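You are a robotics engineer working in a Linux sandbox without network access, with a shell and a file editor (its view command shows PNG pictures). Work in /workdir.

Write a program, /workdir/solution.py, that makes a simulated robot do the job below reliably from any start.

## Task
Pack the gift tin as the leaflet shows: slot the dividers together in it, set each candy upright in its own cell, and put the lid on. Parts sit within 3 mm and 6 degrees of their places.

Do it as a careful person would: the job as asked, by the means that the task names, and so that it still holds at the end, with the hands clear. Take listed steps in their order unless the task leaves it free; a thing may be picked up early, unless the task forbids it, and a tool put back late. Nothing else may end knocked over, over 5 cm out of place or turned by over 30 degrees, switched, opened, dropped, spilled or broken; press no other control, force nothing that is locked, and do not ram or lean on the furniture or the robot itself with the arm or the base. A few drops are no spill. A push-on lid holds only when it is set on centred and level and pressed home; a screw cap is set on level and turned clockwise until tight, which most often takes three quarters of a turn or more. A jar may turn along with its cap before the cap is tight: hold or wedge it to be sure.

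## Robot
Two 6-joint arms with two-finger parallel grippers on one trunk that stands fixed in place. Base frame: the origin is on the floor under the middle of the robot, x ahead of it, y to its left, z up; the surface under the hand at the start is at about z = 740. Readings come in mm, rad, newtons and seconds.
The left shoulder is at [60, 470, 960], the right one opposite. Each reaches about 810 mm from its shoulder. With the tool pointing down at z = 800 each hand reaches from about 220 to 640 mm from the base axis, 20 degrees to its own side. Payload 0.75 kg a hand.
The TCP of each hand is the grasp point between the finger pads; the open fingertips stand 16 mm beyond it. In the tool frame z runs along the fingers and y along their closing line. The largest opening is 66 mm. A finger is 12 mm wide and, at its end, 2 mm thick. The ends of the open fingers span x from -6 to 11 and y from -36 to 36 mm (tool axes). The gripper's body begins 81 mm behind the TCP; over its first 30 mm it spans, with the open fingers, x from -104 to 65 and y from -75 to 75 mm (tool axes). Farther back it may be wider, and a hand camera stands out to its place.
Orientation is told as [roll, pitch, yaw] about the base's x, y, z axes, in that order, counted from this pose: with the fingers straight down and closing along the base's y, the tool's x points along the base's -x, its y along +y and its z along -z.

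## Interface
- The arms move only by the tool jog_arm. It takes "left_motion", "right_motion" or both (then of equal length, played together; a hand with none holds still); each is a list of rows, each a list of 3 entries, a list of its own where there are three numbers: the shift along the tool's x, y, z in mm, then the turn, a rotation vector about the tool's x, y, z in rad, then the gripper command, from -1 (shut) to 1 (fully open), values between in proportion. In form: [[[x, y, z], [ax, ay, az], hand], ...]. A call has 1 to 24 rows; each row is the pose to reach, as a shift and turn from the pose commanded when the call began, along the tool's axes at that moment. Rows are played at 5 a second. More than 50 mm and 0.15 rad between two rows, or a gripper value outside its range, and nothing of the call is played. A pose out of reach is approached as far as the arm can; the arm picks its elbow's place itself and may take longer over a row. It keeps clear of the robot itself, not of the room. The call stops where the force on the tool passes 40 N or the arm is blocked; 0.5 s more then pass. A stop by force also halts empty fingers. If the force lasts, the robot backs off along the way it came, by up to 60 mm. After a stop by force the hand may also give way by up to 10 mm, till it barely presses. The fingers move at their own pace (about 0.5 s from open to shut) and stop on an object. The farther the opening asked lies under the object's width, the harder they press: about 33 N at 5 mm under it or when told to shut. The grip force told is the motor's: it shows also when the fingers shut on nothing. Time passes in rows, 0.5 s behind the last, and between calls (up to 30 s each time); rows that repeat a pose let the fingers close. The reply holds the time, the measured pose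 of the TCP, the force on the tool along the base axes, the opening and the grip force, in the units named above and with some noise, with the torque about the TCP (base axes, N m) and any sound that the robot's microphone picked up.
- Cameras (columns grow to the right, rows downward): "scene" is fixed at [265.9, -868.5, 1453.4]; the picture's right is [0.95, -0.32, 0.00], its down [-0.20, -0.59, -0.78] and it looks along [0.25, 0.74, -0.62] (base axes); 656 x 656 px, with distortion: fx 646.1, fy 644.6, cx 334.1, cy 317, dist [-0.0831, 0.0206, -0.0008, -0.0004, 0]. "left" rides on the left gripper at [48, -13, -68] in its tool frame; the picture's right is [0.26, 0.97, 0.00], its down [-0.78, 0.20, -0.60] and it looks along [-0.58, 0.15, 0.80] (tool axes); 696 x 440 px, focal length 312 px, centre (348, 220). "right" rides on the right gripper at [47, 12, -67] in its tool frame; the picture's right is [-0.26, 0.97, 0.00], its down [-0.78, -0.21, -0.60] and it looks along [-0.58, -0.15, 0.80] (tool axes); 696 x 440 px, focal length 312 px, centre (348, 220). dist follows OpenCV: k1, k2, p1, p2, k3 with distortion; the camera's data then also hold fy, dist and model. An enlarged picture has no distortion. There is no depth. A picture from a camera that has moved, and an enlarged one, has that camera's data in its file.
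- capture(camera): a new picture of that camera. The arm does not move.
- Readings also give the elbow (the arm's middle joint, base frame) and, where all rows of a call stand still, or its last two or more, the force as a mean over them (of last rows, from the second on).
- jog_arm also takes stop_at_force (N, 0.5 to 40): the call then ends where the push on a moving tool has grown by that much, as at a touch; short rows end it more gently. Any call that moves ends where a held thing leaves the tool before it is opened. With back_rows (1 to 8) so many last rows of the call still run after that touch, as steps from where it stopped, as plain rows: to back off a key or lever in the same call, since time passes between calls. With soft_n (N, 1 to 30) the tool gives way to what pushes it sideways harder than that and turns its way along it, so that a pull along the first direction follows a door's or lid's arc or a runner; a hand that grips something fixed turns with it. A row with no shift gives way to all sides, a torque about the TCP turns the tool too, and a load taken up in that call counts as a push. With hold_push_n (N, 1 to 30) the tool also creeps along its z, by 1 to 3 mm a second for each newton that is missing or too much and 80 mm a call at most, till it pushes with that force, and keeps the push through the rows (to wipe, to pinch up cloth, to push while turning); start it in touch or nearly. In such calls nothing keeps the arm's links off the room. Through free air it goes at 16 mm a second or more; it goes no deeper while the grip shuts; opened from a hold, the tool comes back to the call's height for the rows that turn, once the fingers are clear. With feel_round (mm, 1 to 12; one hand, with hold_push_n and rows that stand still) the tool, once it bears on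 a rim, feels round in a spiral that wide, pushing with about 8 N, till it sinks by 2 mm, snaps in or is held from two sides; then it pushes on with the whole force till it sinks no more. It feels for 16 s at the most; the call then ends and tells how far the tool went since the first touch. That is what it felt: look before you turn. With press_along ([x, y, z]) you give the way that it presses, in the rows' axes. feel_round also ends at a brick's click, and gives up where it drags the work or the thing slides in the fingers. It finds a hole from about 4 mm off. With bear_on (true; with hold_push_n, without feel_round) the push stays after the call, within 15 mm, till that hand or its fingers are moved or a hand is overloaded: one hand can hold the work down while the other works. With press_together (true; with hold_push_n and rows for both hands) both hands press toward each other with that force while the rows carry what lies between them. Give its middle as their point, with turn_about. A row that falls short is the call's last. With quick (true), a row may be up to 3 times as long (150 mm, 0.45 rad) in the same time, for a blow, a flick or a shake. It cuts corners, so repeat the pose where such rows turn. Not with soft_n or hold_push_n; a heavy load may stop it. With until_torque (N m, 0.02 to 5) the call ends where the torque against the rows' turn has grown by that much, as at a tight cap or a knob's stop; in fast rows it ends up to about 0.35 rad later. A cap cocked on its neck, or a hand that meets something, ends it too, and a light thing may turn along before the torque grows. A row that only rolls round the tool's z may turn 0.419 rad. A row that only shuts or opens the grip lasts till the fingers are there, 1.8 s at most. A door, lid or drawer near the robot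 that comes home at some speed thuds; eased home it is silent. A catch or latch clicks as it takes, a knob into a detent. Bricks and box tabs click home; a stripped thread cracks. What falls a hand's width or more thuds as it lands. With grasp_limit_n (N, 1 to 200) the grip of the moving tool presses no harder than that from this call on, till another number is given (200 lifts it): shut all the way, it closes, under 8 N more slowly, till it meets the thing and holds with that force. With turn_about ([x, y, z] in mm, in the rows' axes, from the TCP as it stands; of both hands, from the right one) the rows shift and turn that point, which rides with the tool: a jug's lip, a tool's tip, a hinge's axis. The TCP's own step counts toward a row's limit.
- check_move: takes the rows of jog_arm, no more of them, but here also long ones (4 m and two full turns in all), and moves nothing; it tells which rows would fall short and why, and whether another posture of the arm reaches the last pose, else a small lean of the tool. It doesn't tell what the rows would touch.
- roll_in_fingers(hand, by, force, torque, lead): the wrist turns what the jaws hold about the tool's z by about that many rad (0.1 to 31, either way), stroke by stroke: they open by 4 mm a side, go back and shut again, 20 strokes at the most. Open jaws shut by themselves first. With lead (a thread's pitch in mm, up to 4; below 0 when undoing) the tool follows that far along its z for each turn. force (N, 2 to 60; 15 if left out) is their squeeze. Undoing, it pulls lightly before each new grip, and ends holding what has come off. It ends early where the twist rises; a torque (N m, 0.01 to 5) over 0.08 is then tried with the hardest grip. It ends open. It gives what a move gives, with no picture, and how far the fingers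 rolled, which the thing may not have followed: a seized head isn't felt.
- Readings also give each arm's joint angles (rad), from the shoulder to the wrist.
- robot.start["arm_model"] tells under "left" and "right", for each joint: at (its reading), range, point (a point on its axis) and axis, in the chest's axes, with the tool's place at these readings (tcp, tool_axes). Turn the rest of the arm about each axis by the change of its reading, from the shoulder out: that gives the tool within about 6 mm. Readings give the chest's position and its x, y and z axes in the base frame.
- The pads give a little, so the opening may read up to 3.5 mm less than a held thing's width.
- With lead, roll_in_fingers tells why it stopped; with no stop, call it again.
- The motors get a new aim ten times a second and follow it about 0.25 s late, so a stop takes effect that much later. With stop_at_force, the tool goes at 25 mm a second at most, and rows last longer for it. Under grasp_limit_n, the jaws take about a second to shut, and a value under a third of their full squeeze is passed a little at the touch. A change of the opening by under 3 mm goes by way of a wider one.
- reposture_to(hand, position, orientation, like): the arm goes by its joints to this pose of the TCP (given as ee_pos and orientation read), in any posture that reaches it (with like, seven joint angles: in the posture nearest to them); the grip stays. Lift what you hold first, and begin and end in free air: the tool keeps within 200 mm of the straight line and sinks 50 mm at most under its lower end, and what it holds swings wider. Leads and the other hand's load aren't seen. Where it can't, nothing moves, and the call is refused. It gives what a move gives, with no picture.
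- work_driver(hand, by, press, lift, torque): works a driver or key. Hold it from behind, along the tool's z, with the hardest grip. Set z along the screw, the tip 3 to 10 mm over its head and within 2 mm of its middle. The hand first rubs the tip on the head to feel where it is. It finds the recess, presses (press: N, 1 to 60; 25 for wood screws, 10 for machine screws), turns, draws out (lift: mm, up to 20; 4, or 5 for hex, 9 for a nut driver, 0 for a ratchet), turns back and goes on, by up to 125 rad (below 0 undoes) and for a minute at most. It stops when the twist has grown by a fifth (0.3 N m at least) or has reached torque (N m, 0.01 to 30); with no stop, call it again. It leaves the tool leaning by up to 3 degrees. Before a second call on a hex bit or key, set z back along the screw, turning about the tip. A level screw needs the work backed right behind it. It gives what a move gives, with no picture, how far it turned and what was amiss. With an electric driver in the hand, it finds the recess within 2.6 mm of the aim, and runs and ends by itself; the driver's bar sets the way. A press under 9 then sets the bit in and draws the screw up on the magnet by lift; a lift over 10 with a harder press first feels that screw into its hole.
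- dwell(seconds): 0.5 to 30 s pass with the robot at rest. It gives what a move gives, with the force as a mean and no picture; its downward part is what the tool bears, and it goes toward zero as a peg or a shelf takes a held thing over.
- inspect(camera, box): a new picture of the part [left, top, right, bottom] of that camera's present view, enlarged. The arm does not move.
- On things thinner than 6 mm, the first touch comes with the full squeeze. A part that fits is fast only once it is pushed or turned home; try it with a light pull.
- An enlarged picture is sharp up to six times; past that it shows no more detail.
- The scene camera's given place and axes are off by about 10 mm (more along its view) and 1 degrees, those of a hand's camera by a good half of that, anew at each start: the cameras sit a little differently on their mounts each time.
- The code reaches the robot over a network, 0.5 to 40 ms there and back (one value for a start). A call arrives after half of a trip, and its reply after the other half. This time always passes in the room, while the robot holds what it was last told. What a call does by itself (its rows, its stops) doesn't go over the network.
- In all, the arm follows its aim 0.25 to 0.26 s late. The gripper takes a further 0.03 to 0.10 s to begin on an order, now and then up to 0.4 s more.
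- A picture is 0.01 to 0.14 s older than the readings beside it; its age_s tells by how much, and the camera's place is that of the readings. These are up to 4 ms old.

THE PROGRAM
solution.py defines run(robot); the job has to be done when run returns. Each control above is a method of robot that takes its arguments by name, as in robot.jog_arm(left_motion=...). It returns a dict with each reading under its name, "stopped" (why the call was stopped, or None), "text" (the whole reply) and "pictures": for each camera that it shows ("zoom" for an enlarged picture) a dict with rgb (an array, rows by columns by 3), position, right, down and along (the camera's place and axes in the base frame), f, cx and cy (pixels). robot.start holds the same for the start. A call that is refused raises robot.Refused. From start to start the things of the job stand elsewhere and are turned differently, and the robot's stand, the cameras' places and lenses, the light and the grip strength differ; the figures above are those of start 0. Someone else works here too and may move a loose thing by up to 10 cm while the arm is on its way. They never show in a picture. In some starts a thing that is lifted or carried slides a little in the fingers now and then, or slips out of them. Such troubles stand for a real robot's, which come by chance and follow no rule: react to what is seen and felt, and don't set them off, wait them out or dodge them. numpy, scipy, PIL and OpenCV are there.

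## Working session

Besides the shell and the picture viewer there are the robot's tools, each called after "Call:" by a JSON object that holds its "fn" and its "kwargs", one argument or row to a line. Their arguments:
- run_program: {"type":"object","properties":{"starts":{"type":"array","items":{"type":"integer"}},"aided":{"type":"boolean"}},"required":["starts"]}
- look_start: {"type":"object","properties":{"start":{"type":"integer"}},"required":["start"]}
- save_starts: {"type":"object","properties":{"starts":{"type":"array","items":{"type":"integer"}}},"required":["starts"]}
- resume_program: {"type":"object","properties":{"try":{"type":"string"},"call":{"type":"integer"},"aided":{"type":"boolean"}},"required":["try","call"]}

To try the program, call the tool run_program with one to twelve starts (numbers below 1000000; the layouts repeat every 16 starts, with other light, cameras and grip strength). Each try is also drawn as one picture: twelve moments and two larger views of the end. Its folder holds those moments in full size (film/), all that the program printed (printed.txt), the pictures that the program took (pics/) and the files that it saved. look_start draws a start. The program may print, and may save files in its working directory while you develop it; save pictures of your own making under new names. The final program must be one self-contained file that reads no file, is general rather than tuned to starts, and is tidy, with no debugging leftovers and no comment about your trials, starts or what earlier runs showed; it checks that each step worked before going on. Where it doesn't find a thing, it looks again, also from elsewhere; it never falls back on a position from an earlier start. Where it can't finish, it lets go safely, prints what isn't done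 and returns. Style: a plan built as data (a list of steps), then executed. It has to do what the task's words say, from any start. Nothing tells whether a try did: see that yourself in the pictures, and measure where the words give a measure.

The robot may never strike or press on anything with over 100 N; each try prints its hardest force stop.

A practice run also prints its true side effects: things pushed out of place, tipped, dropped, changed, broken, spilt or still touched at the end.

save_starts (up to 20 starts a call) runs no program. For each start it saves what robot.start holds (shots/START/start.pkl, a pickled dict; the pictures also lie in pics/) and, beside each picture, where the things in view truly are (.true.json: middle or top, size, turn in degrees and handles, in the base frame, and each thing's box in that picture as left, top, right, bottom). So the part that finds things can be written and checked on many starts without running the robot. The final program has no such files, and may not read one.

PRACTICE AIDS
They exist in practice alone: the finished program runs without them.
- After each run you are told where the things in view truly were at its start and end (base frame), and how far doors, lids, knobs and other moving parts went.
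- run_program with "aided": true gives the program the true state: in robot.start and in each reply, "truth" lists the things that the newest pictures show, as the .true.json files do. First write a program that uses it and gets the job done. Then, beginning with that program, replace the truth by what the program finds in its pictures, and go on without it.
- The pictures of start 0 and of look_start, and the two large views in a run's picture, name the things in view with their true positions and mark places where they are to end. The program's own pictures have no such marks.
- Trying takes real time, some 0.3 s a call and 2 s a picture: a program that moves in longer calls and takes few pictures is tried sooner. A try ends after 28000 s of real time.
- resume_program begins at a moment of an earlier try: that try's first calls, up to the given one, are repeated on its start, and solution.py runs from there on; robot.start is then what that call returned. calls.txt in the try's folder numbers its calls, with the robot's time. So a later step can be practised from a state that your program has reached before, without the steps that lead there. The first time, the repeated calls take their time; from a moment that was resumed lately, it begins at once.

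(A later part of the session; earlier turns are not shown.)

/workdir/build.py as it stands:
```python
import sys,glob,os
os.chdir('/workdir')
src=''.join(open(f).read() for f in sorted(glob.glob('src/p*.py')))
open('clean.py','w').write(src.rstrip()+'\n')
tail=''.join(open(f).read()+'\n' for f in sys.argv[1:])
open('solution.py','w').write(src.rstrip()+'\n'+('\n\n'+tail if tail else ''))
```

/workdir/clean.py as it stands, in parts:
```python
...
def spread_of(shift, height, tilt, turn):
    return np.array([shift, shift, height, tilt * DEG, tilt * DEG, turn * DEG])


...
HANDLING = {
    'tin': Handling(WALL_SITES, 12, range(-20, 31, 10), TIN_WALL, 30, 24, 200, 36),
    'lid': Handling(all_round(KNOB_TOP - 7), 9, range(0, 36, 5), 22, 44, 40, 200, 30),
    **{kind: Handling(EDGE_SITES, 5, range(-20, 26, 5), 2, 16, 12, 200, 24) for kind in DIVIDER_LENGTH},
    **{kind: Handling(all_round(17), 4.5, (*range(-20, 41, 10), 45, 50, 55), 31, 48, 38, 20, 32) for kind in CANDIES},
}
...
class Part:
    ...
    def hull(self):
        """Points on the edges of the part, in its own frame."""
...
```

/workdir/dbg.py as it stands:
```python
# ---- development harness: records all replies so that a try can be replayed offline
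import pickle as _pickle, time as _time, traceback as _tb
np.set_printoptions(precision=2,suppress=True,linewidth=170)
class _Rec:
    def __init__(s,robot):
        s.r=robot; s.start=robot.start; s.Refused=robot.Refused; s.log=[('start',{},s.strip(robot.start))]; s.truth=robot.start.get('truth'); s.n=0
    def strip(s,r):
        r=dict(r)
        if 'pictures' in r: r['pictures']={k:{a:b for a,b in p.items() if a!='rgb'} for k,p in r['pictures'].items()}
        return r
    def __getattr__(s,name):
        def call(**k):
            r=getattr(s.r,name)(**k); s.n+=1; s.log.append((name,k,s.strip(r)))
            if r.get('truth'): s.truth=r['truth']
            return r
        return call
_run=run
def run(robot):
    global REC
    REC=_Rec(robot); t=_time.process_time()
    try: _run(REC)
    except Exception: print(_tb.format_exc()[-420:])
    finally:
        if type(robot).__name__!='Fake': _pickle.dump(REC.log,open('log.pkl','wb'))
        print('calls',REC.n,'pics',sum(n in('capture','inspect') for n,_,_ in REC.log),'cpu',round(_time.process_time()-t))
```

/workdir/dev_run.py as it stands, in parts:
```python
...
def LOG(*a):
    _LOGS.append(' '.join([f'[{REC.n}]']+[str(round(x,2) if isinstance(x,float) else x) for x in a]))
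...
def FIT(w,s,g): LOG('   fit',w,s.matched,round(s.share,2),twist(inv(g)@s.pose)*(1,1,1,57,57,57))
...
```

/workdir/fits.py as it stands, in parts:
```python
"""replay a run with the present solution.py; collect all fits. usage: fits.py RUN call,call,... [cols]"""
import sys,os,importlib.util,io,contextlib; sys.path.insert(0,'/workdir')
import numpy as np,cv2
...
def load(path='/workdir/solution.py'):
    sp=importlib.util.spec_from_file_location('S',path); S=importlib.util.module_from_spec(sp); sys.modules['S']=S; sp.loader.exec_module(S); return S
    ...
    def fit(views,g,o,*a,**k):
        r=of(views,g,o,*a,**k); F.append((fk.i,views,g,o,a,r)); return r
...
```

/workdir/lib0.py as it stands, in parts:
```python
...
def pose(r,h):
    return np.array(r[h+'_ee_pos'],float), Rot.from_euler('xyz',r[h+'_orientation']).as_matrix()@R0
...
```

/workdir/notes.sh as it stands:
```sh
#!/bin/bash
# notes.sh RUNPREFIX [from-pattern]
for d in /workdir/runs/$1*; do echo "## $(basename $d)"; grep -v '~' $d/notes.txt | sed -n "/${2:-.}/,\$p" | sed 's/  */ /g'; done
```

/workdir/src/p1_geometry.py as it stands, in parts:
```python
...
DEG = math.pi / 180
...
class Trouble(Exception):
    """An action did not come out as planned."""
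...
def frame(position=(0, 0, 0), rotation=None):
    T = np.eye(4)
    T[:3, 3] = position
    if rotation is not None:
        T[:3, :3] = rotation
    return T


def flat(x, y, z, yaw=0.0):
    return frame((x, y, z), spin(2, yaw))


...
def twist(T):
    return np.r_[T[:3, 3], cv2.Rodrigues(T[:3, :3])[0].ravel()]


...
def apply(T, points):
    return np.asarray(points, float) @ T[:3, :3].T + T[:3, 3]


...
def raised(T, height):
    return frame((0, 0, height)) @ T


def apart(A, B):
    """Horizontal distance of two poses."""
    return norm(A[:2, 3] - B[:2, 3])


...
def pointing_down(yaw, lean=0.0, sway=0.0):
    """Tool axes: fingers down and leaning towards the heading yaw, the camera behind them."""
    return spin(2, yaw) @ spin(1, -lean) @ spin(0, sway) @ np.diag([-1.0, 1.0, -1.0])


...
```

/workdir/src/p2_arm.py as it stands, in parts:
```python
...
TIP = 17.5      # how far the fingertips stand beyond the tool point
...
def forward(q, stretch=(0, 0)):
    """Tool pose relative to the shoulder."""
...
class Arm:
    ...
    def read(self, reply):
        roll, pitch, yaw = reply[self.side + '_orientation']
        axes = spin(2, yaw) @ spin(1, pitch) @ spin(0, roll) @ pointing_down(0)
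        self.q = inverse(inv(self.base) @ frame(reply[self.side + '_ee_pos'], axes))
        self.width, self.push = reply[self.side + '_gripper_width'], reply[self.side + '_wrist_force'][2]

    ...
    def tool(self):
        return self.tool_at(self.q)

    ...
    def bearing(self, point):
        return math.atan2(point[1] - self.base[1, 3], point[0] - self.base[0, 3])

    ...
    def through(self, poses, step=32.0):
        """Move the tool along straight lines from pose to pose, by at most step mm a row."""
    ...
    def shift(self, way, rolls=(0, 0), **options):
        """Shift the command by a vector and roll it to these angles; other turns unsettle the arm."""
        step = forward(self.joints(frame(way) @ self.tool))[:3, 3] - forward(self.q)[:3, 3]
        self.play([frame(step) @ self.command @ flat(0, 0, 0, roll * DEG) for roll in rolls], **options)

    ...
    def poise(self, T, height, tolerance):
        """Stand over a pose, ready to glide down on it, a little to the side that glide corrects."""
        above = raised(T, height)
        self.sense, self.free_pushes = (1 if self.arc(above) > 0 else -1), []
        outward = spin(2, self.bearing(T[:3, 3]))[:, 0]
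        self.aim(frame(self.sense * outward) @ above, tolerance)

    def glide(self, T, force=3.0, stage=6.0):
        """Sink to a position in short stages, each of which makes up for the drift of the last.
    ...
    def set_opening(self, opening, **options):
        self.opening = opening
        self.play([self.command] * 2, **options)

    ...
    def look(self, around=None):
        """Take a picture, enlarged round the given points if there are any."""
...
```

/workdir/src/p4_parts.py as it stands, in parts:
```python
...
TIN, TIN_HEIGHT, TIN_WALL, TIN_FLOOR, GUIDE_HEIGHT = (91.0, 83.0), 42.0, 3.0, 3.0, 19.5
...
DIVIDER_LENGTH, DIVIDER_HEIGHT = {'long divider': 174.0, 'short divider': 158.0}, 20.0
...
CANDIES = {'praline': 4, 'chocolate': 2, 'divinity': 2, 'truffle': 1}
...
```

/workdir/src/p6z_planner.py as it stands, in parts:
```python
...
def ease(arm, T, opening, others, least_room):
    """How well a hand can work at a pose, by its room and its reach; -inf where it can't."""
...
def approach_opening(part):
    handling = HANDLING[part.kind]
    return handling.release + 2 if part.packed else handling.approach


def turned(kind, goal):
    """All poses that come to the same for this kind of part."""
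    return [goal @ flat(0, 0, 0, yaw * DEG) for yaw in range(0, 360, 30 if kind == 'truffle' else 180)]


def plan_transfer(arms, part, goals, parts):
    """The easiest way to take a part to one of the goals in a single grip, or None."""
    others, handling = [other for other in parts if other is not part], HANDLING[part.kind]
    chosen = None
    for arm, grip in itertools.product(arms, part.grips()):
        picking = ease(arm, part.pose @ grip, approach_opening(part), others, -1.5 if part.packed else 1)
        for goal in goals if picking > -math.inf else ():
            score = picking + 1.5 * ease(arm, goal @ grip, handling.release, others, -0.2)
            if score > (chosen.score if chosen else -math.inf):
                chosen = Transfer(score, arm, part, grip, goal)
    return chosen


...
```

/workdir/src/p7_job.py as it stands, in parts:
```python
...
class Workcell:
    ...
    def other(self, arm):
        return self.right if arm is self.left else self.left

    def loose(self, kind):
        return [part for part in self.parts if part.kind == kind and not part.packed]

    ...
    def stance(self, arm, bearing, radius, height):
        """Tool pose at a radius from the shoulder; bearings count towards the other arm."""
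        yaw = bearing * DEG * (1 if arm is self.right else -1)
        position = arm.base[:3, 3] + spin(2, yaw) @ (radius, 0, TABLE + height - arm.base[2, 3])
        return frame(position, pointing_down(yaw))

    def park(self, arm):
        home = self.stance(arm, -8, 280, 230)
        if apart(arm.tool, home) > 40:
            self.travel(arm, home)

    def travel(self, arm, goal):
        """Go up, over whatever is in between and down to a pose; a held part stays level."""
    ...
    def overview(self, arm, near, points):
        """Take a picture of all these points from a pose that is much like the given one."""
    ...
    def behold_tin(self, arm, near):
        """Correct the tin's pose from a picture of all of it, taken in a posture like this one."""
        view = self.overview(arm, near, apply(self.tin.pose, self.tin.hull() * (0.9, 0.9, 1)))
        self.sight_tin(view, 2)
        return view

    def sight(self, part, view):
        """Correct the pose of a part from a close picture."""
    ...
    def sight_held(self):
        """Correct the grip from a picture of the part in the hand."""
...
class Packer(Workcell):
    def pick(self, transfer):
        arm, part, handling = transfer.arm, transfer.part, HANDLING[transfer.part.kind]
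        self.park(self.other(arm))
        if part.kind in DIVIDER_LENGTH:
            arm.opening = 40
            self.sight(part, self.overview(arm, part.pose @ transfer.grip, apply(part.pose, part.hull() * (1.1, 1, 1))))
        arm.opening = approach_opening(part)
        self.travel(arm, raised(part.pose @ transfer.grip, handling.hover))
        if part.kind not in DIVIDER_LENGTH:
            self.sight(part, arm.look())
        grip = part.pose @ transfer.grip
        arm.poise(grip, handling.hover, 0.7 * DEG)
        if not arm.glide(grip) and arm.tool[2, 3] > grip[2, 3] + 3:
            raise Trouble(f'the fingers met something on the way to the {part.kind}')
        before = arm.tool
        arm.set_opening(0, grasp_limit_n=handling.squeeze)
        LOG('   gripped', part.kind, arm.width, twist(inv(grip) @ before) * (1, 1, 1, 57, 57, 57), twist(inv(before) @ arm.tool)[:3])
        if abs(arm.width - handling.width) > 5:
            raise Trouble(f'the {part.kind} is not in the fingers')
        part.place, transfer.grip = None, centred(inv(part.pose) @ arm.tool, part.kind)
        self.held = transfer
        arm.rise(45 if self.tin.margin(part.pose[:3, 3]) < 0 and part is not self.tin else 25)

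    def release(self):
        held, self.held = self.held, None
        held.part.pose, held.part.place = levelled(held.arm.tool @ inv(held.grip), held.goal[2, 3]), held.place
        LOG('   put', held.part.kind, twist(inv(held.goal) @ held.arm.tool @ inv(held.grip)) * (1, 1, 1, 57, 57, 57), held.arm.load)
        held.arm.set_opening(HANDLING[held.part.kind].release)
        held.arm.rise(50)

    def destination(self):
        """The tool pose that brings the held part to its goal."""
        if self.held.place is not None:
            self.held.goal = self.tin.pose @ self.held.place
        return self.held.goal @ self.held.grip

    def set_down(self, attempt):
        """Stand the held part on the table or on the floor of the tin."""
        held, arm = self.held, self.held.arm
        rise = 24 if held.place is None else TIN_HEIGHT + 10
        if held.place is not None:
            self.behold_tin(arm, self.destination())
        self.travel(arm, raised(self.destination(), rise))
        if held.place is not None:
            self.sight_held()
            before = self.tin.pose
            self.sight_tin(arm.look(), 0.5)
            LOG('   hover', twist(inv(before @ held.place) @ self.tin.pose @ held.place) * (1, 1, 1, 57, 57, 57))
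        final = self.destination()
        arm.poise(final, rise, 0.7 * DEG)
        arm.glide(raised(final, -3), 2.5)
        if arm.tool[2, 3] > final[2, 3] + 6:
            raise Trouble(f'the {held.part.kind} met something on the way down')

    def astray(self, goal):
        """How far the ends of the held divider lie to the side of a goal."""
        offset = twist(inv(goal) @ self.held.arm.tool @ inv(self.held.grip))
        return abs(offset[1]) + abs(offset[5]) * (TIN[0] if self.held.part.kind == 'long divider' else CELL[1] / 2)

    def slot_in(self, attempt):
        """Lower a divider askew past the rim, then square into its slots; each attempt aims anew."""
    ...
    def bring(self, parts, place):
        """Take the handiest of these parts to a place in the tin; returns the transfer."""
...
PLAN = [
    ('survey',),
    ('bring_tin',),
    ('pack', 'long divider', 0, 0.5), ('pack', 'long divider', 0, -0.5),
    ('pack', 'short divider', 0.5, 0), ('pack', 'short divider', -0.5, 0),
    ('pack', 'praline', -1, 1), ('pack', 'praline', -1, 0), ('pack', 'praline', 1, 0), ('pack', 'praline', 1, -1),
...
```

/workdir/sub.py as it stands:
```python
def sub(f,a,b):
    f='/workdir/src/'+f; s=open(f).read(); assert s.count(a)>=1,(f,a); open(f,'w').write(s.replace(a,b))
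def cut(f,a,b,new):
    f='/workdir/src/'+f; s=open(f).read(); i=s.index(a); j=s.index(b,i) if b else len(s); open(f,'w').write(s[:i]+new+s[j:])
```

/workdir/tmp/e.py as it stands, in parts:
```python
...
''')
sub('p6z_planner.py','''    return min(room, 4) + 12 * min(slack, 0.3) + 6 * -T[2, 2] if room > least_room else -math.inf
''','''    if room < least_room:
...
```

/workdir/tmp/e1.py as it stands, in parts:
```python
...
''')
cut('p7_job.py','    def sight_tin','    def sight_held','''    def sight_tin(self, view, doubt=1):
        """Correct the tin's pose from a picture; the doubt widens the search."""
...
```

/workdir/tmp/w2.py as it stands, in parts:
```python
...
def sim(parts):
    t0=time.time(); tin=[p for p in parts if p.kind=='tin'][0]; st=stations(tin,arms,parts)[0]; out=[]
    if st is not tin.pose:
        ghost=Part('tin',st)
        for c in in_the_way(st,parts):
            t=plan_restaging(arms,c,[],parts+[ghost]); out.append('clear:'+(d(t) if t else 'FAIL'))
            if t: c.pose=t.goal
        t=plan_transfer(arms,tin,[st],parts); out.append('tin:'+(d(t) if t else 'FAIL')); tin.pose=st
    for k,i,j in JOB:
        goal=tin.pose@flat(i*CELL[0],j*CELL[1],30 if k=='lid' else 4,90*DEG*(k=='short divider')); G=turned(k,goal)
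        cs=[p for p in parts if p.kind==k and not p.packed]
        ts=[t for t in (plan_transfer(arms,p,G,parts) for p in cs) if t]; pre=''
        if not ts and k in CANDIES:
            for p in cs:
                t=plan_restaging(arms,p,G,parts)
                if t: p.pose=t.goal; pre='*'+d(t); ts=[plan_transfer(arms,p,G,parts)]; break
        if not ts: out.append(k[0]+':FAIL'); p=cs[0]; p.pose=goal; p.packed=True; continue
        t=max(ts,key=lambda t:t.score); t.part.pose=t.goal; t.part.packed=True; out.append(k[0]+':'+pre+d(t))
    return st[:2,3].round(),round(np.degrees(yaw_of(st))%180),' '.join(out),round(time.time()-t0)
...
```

```bash
cd /workdir; cat > tmp/e2.py <<'EOF'
import sys; sys.path.insert(0,'/workdir')
from sub import *
cut('p7_job.py','''        final = self.destination()
        arm.poise(final, rise, 0.7 * DEG)
        arm.glide(raised(final, -3), 2.5)''','    def astray','''        final = self.destination()
        for again in range(3):
            if again:
                arm.rise(30)
            arm.poise(final, rise, 0.7 * DEG)
            arm.glide(raised(final, -3 * (held.place is None)), 2.5)
            if arm.tool[2, 3] > final[2, 3] + 6:
                raise Trouble(f'the {held.part.kind} met something on the way down')
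            if held.place is None or apart(arm.tool, final) < 1.3:
                return

''')
sub('p7_job.py','''        held.arm.set_opening(HANDLING[held.part.kind].release)
''','''        if held.arm.load > 1.5:
            held.arm.shift((0, 0, min(held.arm.load, 20)))
        held.arm.set_opening(HANDLING[held.part.kind].release)
''')
sub('p7_job.py','''            self.sight_held()
            before''','''            if held.grip[2, 0] > -0.1:
                self.sight_held()
            before''')
sub('p7_job.py','''        if part.kind in DIVIDER_LENGTH:
            arm.opening = 40''','''        large = part.kind in DIVIDER_LENGTH or part.kind == 'lid'
        if large:
            arm.opening = 40''')
sub('p7_job.py','if part.kind not in DIVIDER_LENGTH:\n            self.sight(part, arm.look())','if not large:\n            self.sight(part, arm.look())')
sub('p6z_planner.py','''        picking = ease(arm, part.pose @ grip, approach_opening(part), others, -1.5 if part.packed else 1)
''','''        picking = ease(arm, part.pose @ grip, approach_opening(part), others, -1.5 if part.packed else 1)
        picking += 12 * min(0, grip[2, 0]) * (part.kind in CANDIES)     # leaning forward spoils the view
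''')
EOF
python tmp/e2.py; python - <<'EOF'
import pickle
for s in (0,2,13,9): print(s,pickle.load(open(f'/workdir/shots/{s}/start.pkl','rb'))['pictures']['scene']['position'])
EOF
cat > tmp/x1.py <<'EOF'
def lid_truth(P):
    T={t['name']:t for t in REC.truth or []}
    if 'window lid' not in T: return 'no lid'
    l=T['window lid']; s=str((l['centre'],l['yaw'],l['tilt']))
    if 'gift tin' in T: t=T['gift tin']; s+=str((t['centre'],t['yaw'],t['tilt']))
    return s
def heard():
    t=REC.log[-1][2]['text']; import re
    return ' | '.join(x for x in re.split(r'(?<=[.\n])\s',t) if any(w in x.lower() for w in('sound','click','thud','felt','feel','sank','snap','heard','touch')))[:300]
def lidlog(P,w):
    a=P.held.arm; LOG('   lid',w,twist(inv(P.held.goal)@a.tool@inv(P.held.grip))*(1,1,1,57,57,57),a.load,lid_truth(P),heard())
def press_on(self,attempt):
    arm,rise=self.held.arm,30
    if attempt: raise SystemError('again')
    LOG('width',arm.width,lid_truth(self))
    for dx,dyaw in SERIES:
        self.travel(arm,raised(self.destination(),rise+30))
        v=arm.look(); 
        self.held.part.pose=arm.tool@inv(self.held.grip)
        seen=fit([v],self.held.part.pose,lid_outline,spread_of(2,2,3,3),(6,4,2,1)); FIT('heldlid',seen,self.held.part.pose)
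        self.destination(); final=self.held.goal@flat(dx,0,0,dyaw*DEG)@self.held.grip
        arm.poise(final,rise,0.4*DEG); lidlog(self,f'poised {dx} {dyaw}')
        arm.glide(raised(final,-15),3); lidlog(self,'touch'); z0=arm.tool[2,3]
        arm.look()
        if MODE=='feel':
            r=self.robot.jog_arm(**{arm.side+'_motion':[[[0,0,0],[0,0,0],-1]]*3},hold_push_n=20,feel_round=4,press_along=(arm.tool[:3,:3].T@(0,0,-1)).tolist())
            arm.read(r); LOG(r['text'][:500]); lidlog(self,'felt'); arm.command=forward(arm.q); arm.look()
        else:
            for k in range(6):
                arm.shift((0,0,-4)); lidlog(self,'press')
                if arm.load>26: break
            arm.look()
        arm.through([raised(arm.tool,1),raised(arm.tool,4),raised(arm.tool,10)],5); lidlog(self,'pulled'); arm.look()
        T={t['name']:t for t in REC.truth}
        if T['gift tin']['centre'][2]>762:
            arm.free_pushes=[]; arm.glide(raised(final,-15),3); return
        arm.rise(30)
        o=self.other(arm); self.travel(arm,self.stance(arm,-8,330,150)@np.eye(4) if False else raised(frame((0,170 if arm is self.left else -170,0))@self.destination(),60))
        self.behold_tin(o,frame(raised(self.tin.pose,30)[:3,3],pointing_down(o.bearing(self.tin.pose[:3,3])))); self.park(o)
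    arm.glide(raised(final,-15),3)
def close(self):
    lid=self.loose('lid')[0]; place=flat(0,0,TIN_HEIGHT-10)
    t=plan_transfer(self.arms,lid,turned('lid',self.tin.pose@place),self.parts)
    self.park(self.other(t.arm)); self.behold_tin(t.arm,t.goal@t.grip)
    d=self.bring([lid],place); d.arm.look(); LOG('end',lid_truth(self))
    self.overview(d.arm,d.goal@d.grip,apply(self.tin.pose,self.tin.hull()))
Packer.press_on=press_on; Packer.close=close
def heights(self):
    for kind in ('praline','truffle'):
        best_=None
        for part in self.loose(kind):
            for arm in self.arms:
                for h in range(0,360,20):
                    T=frame(raised(part.pose,17+TIP-4.5)[:3,3],pointing_down(h*DEG)); e=ease(arm,T,48,[p for p in self.parts if p is not part],1)
                    if e>-1e9 and (best_ is None or e>best_[0]): best_=(e,arm,part,h)
        if not best_: continue
        _,arm,part,h=best_; self.park(self.other(arm)); arm.opening=44
        at=lambda z: frame(raised(part.pose,z+TIP)[:3,3],pointing_down(h*DEG))
        self.travel(arm,at(45)); self.sight(part,arm.look()); arm.poise(at(27),20,0.7*DEG)
        for z in (27,24,22,20,18,16,14,11):
            arm.glide(at(z)); arm.set_opening(0,grasp_limit_n=20); LOG('tips',kind,arm.tool[2,3]-TIP-part.pose[2,3],arm.width); arm.set_opening(44)
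        arm.rise(50)
Packer.heights=heights
_run1=run
def run(robot):
    global STEPS,SERIES,MODE,PLAN
    key=round(robot.start['pictures']['scene']['position'][0],1)
    STEPS=range(6)
    if key in KEYS:
        what=KEYS[key]
        if what=='grip': PLAN=PLAN[:2]+[('heights',)]+[PLAN[k] for k in (6,9,10)]
        else: PLAN=[PLAN[0],PLAN[-1]]; MODE,SERIES=what
    _run1(robot)
import pickle
EOF
python - <<'EOF'
import pickle
k=lambda s:round(float(pickle.load(open(f'/workdir/shots/{s}/start.pkl','rb'))['pictures']['scene']['position'][0]),1)
K={k(0):('ramp',[(4,0),(2,0),(0,0)]),k(2):('feel',[(3,0.5),(0,0)]),k(13):('ramp',[(0,2.5),(0,1.2),(0,0)]),k(9):'grip'}
open('/workdir/tmp/x1.py','a').write('KEYS=%r\n'%K); print(K)
EOF
python build.py dev_run.py tmp/x1.py dbg.py; python -c "
import sys; sys.path.insert(0,'/workdir')
from fits import *; load()"; sed -i 's/p.packed=True/p.place=np.eye(4)/; s/t.part.packed=True/t.part.place=np.eye(4)/' tmp/w2.py; (python tmp/w2.py 0 & python tmp/w2.py 1; wait) 2>&1 | cut -c1-260
```

```text
0 [ 265.9 -868.5 1453.4]
2 [  195.5 -1125.3  1548.1]
13 [ 186.8 -742.1 1394.9]
9 [-110.3 -596.4 1923.2]
{265.9: ('ramp', [(4, 0), (2, 0), (0, 0)]), 195.5: ('feel', [(3, 0.5), (0, 0)]), 186.8: ('ramp', [(0, 2.5), (0, 1.2), (0, 0)]), -110.3: 'grip'}
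0 [350. -30.] 5 clear:r0(45) tin:r0(45) l:l20(37) l:l5(44) s:l-5(43) s:l15(42) p:r10(40) p:r10(40) p:r20(40) p:r20(36) c:r10(40) c:r-20(34) d:r0(45) d:r-20(31) t:r20(40) l:l-25(44) 6
1 [350. -50.] 2 clear:r0(45) tin:r0(45) l:l15(42) l:r-25(36) s:l20(41) s:l15(42) p:r10(40) p:r0(41) p:r0(41) p:r10(40) c:r-20(37) c:r10(40) d:r0(44) d:r20(39) t:r10(43) l:l-35(41) 9
2 [360. -30.] 8 tin:r0(45) l:l10(43) l:l20(36) s:l15(42) s:l-10(43) p:r10(40) p:r0(41) p:r10(40) p:r10(40) c:r-30(28) c:*r20(44)r10(40) d:r10(42) d:r-30(27) t:r20(39) l:l-20(44) 7
3 [360.   0.] 107 clear:r20(43) clear:r0(45) clear:r0(45) tin:l0(43) l:l-5(43) l:l-5(43) s:l0(44) s:l10(39) p:r10(40) p:r0(41) p:r20(38) p:r20(29) c:r10(38) c:r20(40) d:r0(45) d:r-20(33) t:r0(44) l:l-30(43) 11
4 [360.   0.] 3 clear:r0(45) clear:r0(45) clear:r20(44) tin:l-20(44) l:l20(41) l:l0(44) s:l0(44) s:l10(43) p:r10(39) p:r20(38) p:r0(41) p:r20(40) c:r10(40) c:r-20(34) d:r0(45) d:r20(42) t:r20(38) l:l-15(44) 12
5 [350.   0.] 87 clear:r0(45) clear:r10(45) tin:l0(45) l:l10(43) l:l0(44) s:l15(42) s:l0(44) p:l10(40) p:r20(40) p:r0(41) p:r20(38) c:r10(40) c:*r20(39)r20(38) d:r10(41) d:l-30(26) t:r0(44) l:l-10(45) 11
6 [360.   0.] 3 clear:r20(43) clear:r0(45) tin:r-30(42) l:l0(44) l:l20(41) s:l10(43) s:l0(44) p:r20(40) p:r0(41) p:r20(38) p:r10(39) c:r20(33) c:r10(40) d:r20(42) d:r-30(28) t:r10(43) l:l-20(44) 8
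7 [350.  50.] 0 clear:r-30(35) clear:r20(44) tin:l0(45) l:l0(44) l:l0(44) s:l0(44) s:l0(44) p:r10(33) p:l10(38) p:r10(39) p:*r-30(35)r20(35) c:r10(39) c:*r-40(30)r-30(28) d:r20(40) d:r20(33) t:r20(42) l:l-35(41) 9
8 [360.   0.] 178 clear:r10(43) clear:r20(44) clear:r0(45) tin:l-10(45) l:l20(42) l:l0(44) s:l0(44) s:l10(43) p:r10(39) p:r10(39) p:r0(41) p:*r20(41)r20(40) c:r10(40) c:r20(35) d:r0(44) d:r20(37) t:r10(43) l:l-15(44) 10
9 [360.   0.] 165 clear:r10(43) tin:r0(45) l:l0(44) l:l10(43) s:l15(42) s:l0(44) p:r20(39) p:r0(41) p:r10(40) p:r20(37) c:r20(38) c:*l-45(28)l20(40) d:r20(40) d:r0(45) t:r10(42) l:l-20(44) 8
10 [360.   0.] 12 clear:r20(41) tin:l-20(43) l:l10(40) l:l0(44) s:l0(44) s:l-10(43) p:r10(38) p:l10(40) p:r0(41) p:r20(39) c:r10(40) c:r20(35) d:r0(45) d:r20(41) t:r-30(30) l:l-35(39) 6
11 [350.  50.] 1 clear:l20(43) clear:r10(45) tin:l0(45) l:l0(44) l:l0(44) s:l0(44) s:l0(44) p:l-20(35) p:r-20(35) p:r20(40) p:r20(33) c:r10(39) c:r-30(27) d:r20(39) d:l20(35) t:r20(42) l:l-15(44) 10
12 [340.  60.] 94 clear:r20(44) clear:r0(45) clear:r20(40) tin:l0(45) l:l0(44) l:l0(44) s:l0(44) s:l0(44) p:l-30(27) p:r20(35) p:r0(41) p:r10(39) c:r20(35) c:r-30(24) d:l20(40) d:r10(42) t:r20(38) l:l-30(43) 9
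13 [360.   0.] 74 tin:l0(45) l:l15(42) l:l0(44) s:l15(42) s:l0(44) p:l20(37) p:r20(39) p:r0(41) p:r20(38) c:r10(40) c:*r-30(33)r20(37) d:r10(42) d:*r20(40)r0(45) t:r20(41) l:l-20(44) 7
14 [360.   0.] 91 clear:r20(40) clear:r0(45) clear:r0(45) tin:l-20(44) l:l10(43) l:l0(44) s:l20(41) s:l0(44) p:r20(36) p:r20(39) p:r0(41) p:r10(40) c:r-20(34) c:*r-45(28)r10(37) d:r20(41) d:r0(45) t:r0(44) l:l-5(45) 12
15 [350.  50.] 0 clear:r0(45) clear:r20(42) tin:l0(45) l:l0(44) l:l0(44) s:l0(44) s:l0(44) p:r20(35) p:r20(40) p:r20(35) p:*l-40(31)l-20(37) c:r-30(28) c:r10(39) d:r20(35) d:l-30(31) t:r20(42) l:l-15(44) 10
```

```bash
cd /workdir; sed -i 's/else: PLAN=\[PLAN\[0\],PLAN\[-1\]\]/else: PLAN=[PLAN[0],PLAN[1],PLAN[-1]]/' tmp/x1.py; python build.py dev_run.py tmp/x1.py dbg.py
```

```text
(no output)
```

Call:
{"fn": "run_program", "kwargs": {
  "starts": [0,2,13,9,16,18],
  "aided": true
}}

```text
start 0: the program ran to its end; ended at 411 s after 208 calls; force stops 0; side effects: gt lid is still touched; picture: runs/028_start0/film.png
truly, at the start (base frame, mm): gift tin middle [433.0, -62.0, 761.0], turned -175.0 degrees; short divider middle [373.0, 235.0, 756.0], turned 26.0 degrees; long divider middle [391.0, 199.0, 756.0], turned 26.0 degrees; short divider middle [409.0, 163.0, 756.0], turned 26.0 degrees; long divider middle [427.0, 127.0, 756.0], turned 26.0 degrees; pecan praline middle [280.0, -129.0, 755.0], turned 19.0 degrees; divinity candy middle [620.0, -111.0, 755.0], turned 171.0 degrees; pecan chocolate middle [330.0, -190.0, 755.0], turned 9.0 degrees; pecan praline middle [623.0, -277.0, 755.0], turned 93.0 degrees; foil truffle middle [613.0, -176.0, 755.0], turned 64.0 degrees; pecan praline middle [405.0, -375.0, 759.0], turned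 -55.0 degrees; pecan chocolate middle [668.0, -411.0, 755.0], turned 76.0 degrees; divinity candy middle [313.0, -318.0, 755.0], turned -92.0 degrees; pecan praline middle [696.0, -480.0, 755.0], turned 6.0 degrees; window lid middle [630.0, 202.0, 759.0], turned -90.0 degrees; candy tray middle [475.0, -370.0, 744.0], turned -90.0 degrees
truly, at the end (base frame, mm): gift tin middle [345.0, -32.0, 761.0], turned -175.0 degrees; short divider middle [373.0, 235.0, 756.0], turned 26.0 degrees; long divider middle [391.0, 199.0, 756.0], turned 26.0 degrees; short divider middle [409.0, 163.0, 756.0], turned 26.0 degrees; long divider middle [427.0, 127.0, 756.0], turned 26.0 degrees; pecan praline middle [309.0, -254.0, 755.0], turned 2.0 degrees; divinity candy middle [620.0, -111.0, 755.0], turned 171.0 degrees; pecan chocolate middle [330.0, -190.0, 755.0], turned 9.0 degrees; pecan praline middle [623.0, -277.0, 755.0], turned 93.0 degrees; foil truffle middle [613.0, -176.0, 755.0], turned 64.0 degrees; pecan praline middle [405.0, -375.0, 759.0], turned -55.0 degrees; pecan chocolate middle [668.0, -411.0, 755.0], turned 76.0 degrees; divinity candy middle [313.0, -318.0, 755.0], turned -92.0 degrees; pecan praline middle [696.0, -480.0, 755.0], turned 6.0 degrees; window lid middle [311.0, 513.0, 950.0], turned -63.0 degrees; sign post middle [433.0, 552.0, 788.0], turned -90.0 degrees
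 line 1654, in close
    d=self.bring([lid],place); d.arm.look(); LOG('end',lid_truth(self))
  File "solution.py", line 1506, in bring
    self.transfer(chosen)
    ~~~~~~~~~~~~~^^^^^^^^
  File "solution.py", line 1474, in transfer
    lower(attempt)
    ~~~~~^^^^^^^^^
  File "solution.py", line 1623, in press_on
    if attempt: raise SystemError('again')
                ^^^^^^^^^^^^^^^^^^^^^^^^^^
SystemError: again

calls 208 pics 53 cpu 21

start 2: the program ran to its end; ended at 383 s after 203 calls; force stops 0; side effects: none; picture: runs/028_start2/film.png
truly, at the start (base frame, mm): gift tin middle [392.0, -86.0, 761.0], turned 18.0 degrees; short divider middle [373.0, 211.0, 756.0], turned 5.0 degrees; long divider middle [377.0, 171.0, 756.0], turned 5.0 degrees; short divider middle [381.0, 131.0, 756.0], turned 5.0 degrees; long divider middle [384.0, 91.0, 756.0], turned 5.0 degrees; pecan praline middle [454.0, -222.0, 755.0], turned 0.0 degrees; divinity candy middle [615.0, -273.0, 755.0], turned -50.0 degrees; pecan chocolate middle [608.0, -72.0, 755.0], turned 155.0 degrees; pecan praline middle [395.0, -377.0, 759.0], turned 92.0 degrees; foil truffle middle [681.0, -291.0, 755.0], turned 152.0 degrees; pecan praline middle [596.0, -434.0, 755.0], turned -165.0 degrees; pecan chocolate middle [602.0, -185.0, 755.0], turned 75.0 degrees; divinity candy middle [666.0, -153.0, 755.0], turned -120.0 degrees; pecan praline middle [420.0, -458.0, 759.0], turned 146.0 degrees; window lid middle [610.0, 182.0, 759.0], turned -89.0 degrees; candy tray middle [385.0, -367.0, 744.0], turned -85.0 degrees
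truly, at the end (base frame, mm): gift tin middle [373.0, -36.0, 761.0], turned 9.0 degrees; short divider middle [373.0, 211.0, 756.0], turned 5.0 degrees; long divider middle [377.0, 172.0, 756.0], turned 5.0 degrees; short divider middle [381.0, 131.0, 756.0], turned 5.0 degrees; long divider middle [383.0, 91.0, 756.0], turned 5.0 degrees; pecan praline middle [454.0, -222.0, 755.0], turned 0.0 degrees; divinity candy middle [615.0, -273.0, 755.0], turned -50.0 degrees; pecan chocolate middle [608.0, -72.0, 755.0], turned 155.0 degrees; pecan praline middle [395.0, -377.0, 759.0], turned 92.0 degrees; foil truffle middle [681.0, -291.0, 755.0], turned 152.0 degrees; pecan praline middle [596.0, -434.0, 755.0], turned -165.0 degrees; pecan chocolate middle [602.0, -185.0, 755.0], turned 75.0 degrees; divinity candy middle [666.0, -153.0, 755.0], turned -120.0 degrees; pecan praline middle [420.0, -458.0, 759.0], turned 146.0 degrees; window lid middle [369.0, 145.0, 779.0], turned -171.0 degrees; divider block middle [379.0, 151.0, 747.0], turned -85.0 degrees
calls 203 pics 57 cpu 19

start 13: the program ran to its end; ended at 437 s after 239 calls; force stops 0; side effects: none; picture: runs/028_start13/film.png
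truly, at the start (base frame, mm): gift tin middle [415.0, 40.0, 761.0], turned -136.0 degrees; short divider middle [390.0, 330.0, 756.0], turned -2.0 degrees; long divider middle [389.0, 290.0, 756.0], turned -2.0 degrees; short divider middle [387.0, 250.0, 756.0], turned -2.0 degrees; long divider middle [386.0, 210.0, 756.0], turned -2.0 degrees; pecan praline middle [292.0, -255.0, 755.0], turned -29.0 degrees; divinity candy middle [657.0, -193.0, 755.0], turned 66.0 degrees; pecan chocolate middle [621.0, -78.0, 755.0], turned 102.0 degrees; pecan praline middle [479.0, -422.0, 755.0], turned 32.0 degrees; foil truffle middle [655.0, -295.0, 755.0], turned 57.0 degrees; pecan praline middle [296.0, -123.0, 755.0], turned -41.0 degrees; pecan chocolate middle [541.0, -197.0, 759.0], turned 71.0 degrees; divinity candy middle [386.0, -428.0, 755.0], turned 48.0 degrees; pecan praline middle [660.0, -359.0, 755.0], turned -72.0 degrees; window lid middle [655.0, 314.0, 759.0], turned 60.0 degrees; candy tray middle [477.0, -260.0, 744.0], turned -91.0 degrees
truly, at the end (base frame, mm): gift tin middle [356.0, -5.0, 761.0], turned -104.0 degrees; short divider middle [390.0, 330.0, 756.0], turned -2.0 degrees; long divider middle [389.0, 290.0, 756.0], turned -2.0 degrees; short divider middle [387.0, 251.0, 756.0], turned -2.0 degrees; long divider middle [386.0, 210.0, 756.0], turned -2.0 degrees; pecan praline middle [292.0, -255.0, 755.0], turned -29.0 degrees; divinity candy middle [657.0, -193.0, 755.0], turned 66.0 degrees; pecan chocolate middle [621.0, -78.0, 755.0], turned 102.0 degrees; pecan praline middle [479.0, -422.0, 755.0], turned 32.0 degrees; pecan praline middle [296.0, -123.0, 755.0], turned -41.0 degrees; divinity candy middle [386.0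, -428.0, 755.0], turned 48.0 degrees; pecan praline middle [660.0, -359.0, 755.0], turned -72.0 degrees; window lid middle [333.0, 181.0, 790.0], turned 82.0 degrees; divider block middle [388.0, 270.0, 747.0], turned -92.0 degrees; candy tray middle [477.0, -260.0, 744.0], turned -91.0 degrees
calls 239 pics 62 cpu 20

start 9: the program ran to its end; ended at 574 s after 372 calls; force stops 0; side effects: none; picture: runs/028_start9/film.png
truly, at the start (base frame, mm): gift tin middle [478.0, -34.0, 761.0], turned -15.0 degrees; short divider middle [401.0, 264.0, 756.0], turned -6.0 degrees; long divider middle [396.0, 224.0, 756.0], turned -6.0 degrees; short divider middle [392.0, 184.0, 756.0], turned -6.0 degrees; long divider middle [388.0, 145.0, 756.0], turned -6.0 degrees; pecan praline middle [295.0, -105.0, 755.0], turned -149.0 degrees; divinity candy middle [311.0, 48.0, 755.0], turned 87.0 degrees; pecan chocolate middle [376.0, -227.0, 759.0], turned 126.0 degrees; pecan praline middle [415.0, -301.0, 759.0], turned 59.0 degrees; foil truffle middle [610.0, -256.0, 755.0], turned 159.0 degrees; pecan praline middle [656.0, -330.0, 755.0], turned -85.0 degrees; pecan chocolate middle [643.0, 44.0, 755.0], turned -66.0 degrees; divinity candy middle [504.0, -342.0, 759.0], turned -29.0 degrees; pecan praline middle [342.0, -352.0, 759.0], turned -52.0 degrees; window lid middle [627.0, 243.0, 759.0], turned 170.0 degrees; candy tray middle [414.0, -305.0, 744.0], turned -106.0 degrees
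truly, at the end (base frame, mm): gift tin middle [356.0, 0.0, 761.0], turned -14.0 degrees; short divider middle [401.0, 264.0, 756.0], turned -6.0 degrees; long divider middle [396.0, 224.0, 756.0], turned -6.0 degrees; short divider middle [392.0, 184.0, 756.0], turned -6.0 degrees; long divider middle [388.0, 145.0, 756.0], turned -6.0 degrees; pecan praline middle [295.0, -105.0, 755.0], turned -149.0 degrees; divinity candy middle [486.0, -269.0, 759.0], turned -121.0 degrees; pecan chocolate middle [284.0, -37.0, 758.0], turned 166.0 degrees; pecan praline middle [399.0, -67.0, 758.0], turned 164.0 degrees; foil truffle middle [610.0, -256.0, 755.0], turned 159.0 degrees; pecan praline middle [656.0, -330.0, 755.0], turned -85.0 degrees; pecan chocolate middle [643.0, 44.0, 755.0], turned -66.0 degrees; divinity candy middle [504.0, -342.0, 759.0], turned -29.0 degrees; pecan praline middle [313.0, 67.0, 758.0], turned 164.0 degrees; window lid middle [627.0, 243.0, 759.0], turned 170.0 degrees; blue flavor card middle [431.0, 588.0, 766.0], turned -90.0 degrees
calls 372 pics 65 cpu 23

start 16: the program ran to its end; ended at 858 s after 608 calls; force stops 0; side effects: none; picture: runs/028_start16/film.png
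truly, at the start (base frame, mm): gift tin middle [433.0, -62.0, 761.0], turned -175.0 degrees; short divider middle [373.0, 235.0, 756.0], turned 26.0 degrees; long divider middle [391.0, 199.0, 756.0], turned 26.0 degrees; short divider middle [409.0, 163.0, 756.0], turned 26.0 degrees; long divider middle [427.0, 127.0, 756.0], turned 26.0 degrees; pecan praline middle [280.0, -129.0, 755.0], turned 19.0 degrees; divinity candy middle [620.0, -111.0, 755.0], turned 171.0 degrees; pecan chocolate middle [330.0, -190.0, 755.0], turned 9.0 degrees; pecan praline middle [623.0, -277.0, 755.0], turned 93.0 degrees; foil truffle middle [613.0, -176.0, 755.0], turned 64.0 degrees; pecan praline middle [405.0, -375.0, 759.0], turned -55.0 degrees; pecan chocolate middle [668.0, -411.0, 755.0], turned 76.0 degrees; divinity candy middle [313.0, -318.0, 755.0], turned -92.0 degrees; pecan praline middle [696.0, -480.0, 755.0], turned 6.0 degrees; window lid middle [630.0, 202.0, 759.0], turned -90.0 degrees; candy tray middle [475.0, -370.0, 744.0], turned -90.0 degrees
truly, at the end (base frame, mm): gift tin middle [321.0, -32.0, 761.0], turned -174.0 degrees; short divider middle [373.0, 235.0, 756.0], turned 26.0 degrees; long divider middle [323.0, 527.0, 751.0], turned 10.0 degrees; short divider middle [408.0, 164.0, 756.0], turned 26.0 degrees; long divider middle [319.0, -5.0, 753.0], turned -174.0 degrees; pecan praline middle [310.0, -253.0, 755.0], turned 6.0 degrees; divinity candy middle [620.0, -111.0, 755.0], turned 171.0 degrees; pecan chocolate middle [330.0, -190.0, 755.0], turned 9.0 degrees; pecan praline middle [623.0, -277.0, 755.0], turned 93.0 degrees; foil truffle middle [613.0, -176.0, 755.0], turned 64.0 degrees; pecan praline middle [405.0,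 -375.0, 759.0], turned -55.0 degrees; pecan chocolate middle [668.0, -411.0, 755.0], turned 76.0 degrees; divinity candy middle [313.0, -318.0, 755.0], turned -92.0 degrees; pecan praline middle [696.0, -480.0, 755.0], turned 6.0 degrees; window lid middle [630.0, 202.0, 759.0], turned -90.0 degrees; sign post middle [433.0, 552.0, 788.0], turned -90.0 degrees
ll last):
  File "solution.py", line 1706, in run
    try: _run(REC)
         ~~~~^^^^^
  File "solution.py", line 1682, in run
    _run1(robot)
    ~~~~~^^^^^^^
  File "solution.py", line 1600, in run
    try: getattr(P,action)(*arguments); break
         ~~~~~~~~~~~~~~~~~^^^^^^^^^^^^
  File "solution.py", line 1514, in pack
    raise Trouble(f'no {kind} is in sight')
<run_path>.Trouble: no long divider is in sight

calls 608 pics 80 cpu 26

start 18: the program ran to its end; ended at 625 s after 392 calls; force stops 0; side effects: none; picture: runs/028_start18/film.png
truly, at the start (base frame, mm): gift tin middle [392.0, -86.0, 761.0], turned 18.0 degrees; short divider middle [373.0, 211.0, 756.0], turned 5.0 degrees; long divider middle [377.0, 171.0, 756.0], turned 5.0 degrees; short divider middle [381.0, 131.0, 756.0], turned 5.0 degrees; long divider middle [384.0, 91.0, 756.0], turned 5.0 degrees; pecan praline middle [454.0, -222.0, 755.0], turned 0.0 degrees; divinity candy middle [615.0, -273.0, 755.0], turned -50.0 degrees; pecan chocolate middle [608.0, -72.0, 755.0], turned 155.0 degrees; pecan praline middle [395.0, -377.0, 759.0], turned 92.0 degrees; foil truffle middle [681.0, -291.0, 755.0], turned 152.0 degrees; pecan praline middle [596.0, -434.0, 755.0], turned -165.0 degrees; pecan chocolate middle [602.0, -185.0, 755.0], turned 75.0 degrees; divinity candy middle [666.0,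 -153.0, 755.0], turned -120.0 degrees; pecan praline middle [420.0, -458.0, 759.0], turned 146.0 degrees; window lid middle [610.0, 182.0, 759.0], turned -89.0 degrees; divider block middle [379.0, 151.0, 747.0], turned -85.0 degrees
truly, at the end (base frame, mm): gift tin middle [362.0, -26.0, 761.0], turned 8.0 degrees; short divider middle [333.0, -30.0, 753.0], turned -82.0 degrees; long divider middle [366.0, -52.0, 753.0], turned -172.0 degrees; short divider middle [391.0, -21.0, 753.0], turned 98.0 degrees; long divider middle [359.0, 1.0, 753.0], turned -172.0 degrees; pecan praline middle [454.0, -222.0, 755.0], turned 0.0 degrees; divinity candy middle [615.0, -273.0, 755.0], turned -50.0 degrees; pecan chocolate middle [608.0, -72.0, 755.0], turned 155.0 degrees; pecan praline middle [395.0, -377.0, 759.0], turned 92.0 degrees; foil truffle middle [681.0, -291.0, 755.0], turned 152.0 degrees; pecan praline middle [596.0, -434.0, 755.0], turned -165.0 degrees; pecan chocolate middle [602.0, -185.0, 755.0], turned 75.0 degrees; divinity candy middle [666.0, -153.0, 755.0], turned -120.0 degrees; pecan praline middle [420.0, -458.0, 759.0], turned 146.0 degrees; window lid middle [610.0, 182.0, 759.0], turned -89.0 degrees; divider block middle [378.0, 152.0, 747.0], turned -85.0 degrees
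calls 392 pics 63 cpu 22
```

```bash
cd /workdir; for s in 0 2 13; do ./notes.sh "028_start$s/" '== close' | cut -c1-330; done; for d in runs/028*; do a=$(stat -c %Y $d/solution.py); b=$(stat -c %Y $d/log.pkl); echo $d $(date -u -d @$a +%T) $((b-a))s $(tail -1 $d/calls.txt | cut -c1-20); done
```

```text
## calls.txt
## film
## film.png
## log.pkl
## notes.txt
## pics
## printed.txt
## solution.py
## state_00_0.txt
## state_01_77.txt
## state_02_159.txt
## calls.txt
## film
## film.png
## log.pkl
## notes.txt
## pics
## printed.txt
## solution.py
## state_00_0.txt
## state_01_75.txt
## state_02_133.txt
## calls.txt
## film
## film.png
## log.pkl
## notes.txt
## pics
## printed.txt
## solution.py
## state_00_0.txt
## state_01_79.txt
## state_02_136.txt
runs/028_start0 00:07:50 465s 208 410.6 s jog_arm
runs/028_start13 00:07:49 511s 239 436.9 s capture
runs/028_start16 00:07:06 1093s 608 857.7 s capture
runs/028_start18 00:07:07 767s 392 624.6 s capture
runs/028_start2 00:07:17 451s 203 383.4 s capture
runs/028_start9 00:07:16 679s 372 573.9 s capturegrep: /workdir/runs/028_start0/calls.txt/notes.txt: Not a directory
grep: /workdir/runs/028_start0/film/notes.txt: No such file or directory
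grep: /workdir/runs/028_start0/film.png/notes.txt: Not a directory
grep: /workdir/runs/028_start0/log.pkl/notes.txt: Not a directory
grep: /workdir/runs/028_start0/notes.txt/notes.txt: Not a directory
grep: /workdir/runs/028_start0/pics/notes.txt: No such file or directory
grep: /workdir/runs/028_start0/printed.txt/notes.txt: Not a directory
grep: /workdir/runs/028_start0/solution.py/notes.txt: Not a directory
grep: /workdir/runs/028_start0/state_00_0.txt/notes.txt: Not a directory
grep: /workdir/runs/028_start0/state_01_77.txt/notes.txt: Not a directory
grep: /workdir/runs/028_start0/state_02_159.txt/notes.txt: Not a directory
grep: /workdir/runs/028_start2/calls.txt/notes.txt: Not a directory
grep: /workdir/runs/028_start2/film/notes.txt: No such file or directory
grep: /workdir/runs/028_start2/film.png/notes.txt: Not a directory
grep: /workdir/runs/028_start2/log.pkl/notes.txt: Not a directory
grep: /workdir/runs/028_start2/notes.txt/notes.txt: Not a directory
grep: /workdir/runs/028_start2/pics/notes.txt: No such file or directory
grep: /workdir/runs/028_start2/printed.txt/notes.txt: Not a directory
grep: /workdir/runs/028_start2/solution.py/notes.txt: Not a directory
grep: /workdir/runs/028_start2/state_00_0.txt/notes.txt: Not a directory
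grep: /workdir/runs/028_start2/state_01_75.txt/notes.txt: Not a directory
grep: /workdir/runs/028_start2/state_02_133.txt/notes.txt: Not a directory
grep: /workdir/runs/028_start13/calls.txt/notes.txt: Not a directory
grep: /workdir/runs/028_start13/film/notes.txt: No such file or directory
grep: /workdir/runs/028_start13/film.png/notes.txt: Not a directory
grep: /workdir/runs/028_start13/log.pkl/notes.txt: Not a directory
grep: /workdir/runs/028_start13/notes.txt/notes.txt: Not a directory
grep: /workdir/runs/028_start13/pics/notes.txt: No such file or directory
grep: /workdir/runs/028_start13/printed.txt/notes.txt: Not a directory
grep: /workdir/runs/028_start13/solution.py/notes.txt: Not a directory
grep: /workdir/runs/028_start13/state_00_0.txt/notes.txt: Not a directory
grep: /workdir/runs/028_start13/state_01_79.txt/notes.txt: Not a directory
grep: /workdir/runs/028_start13/state_02_136.txt/notes.txt: Not a directory
```

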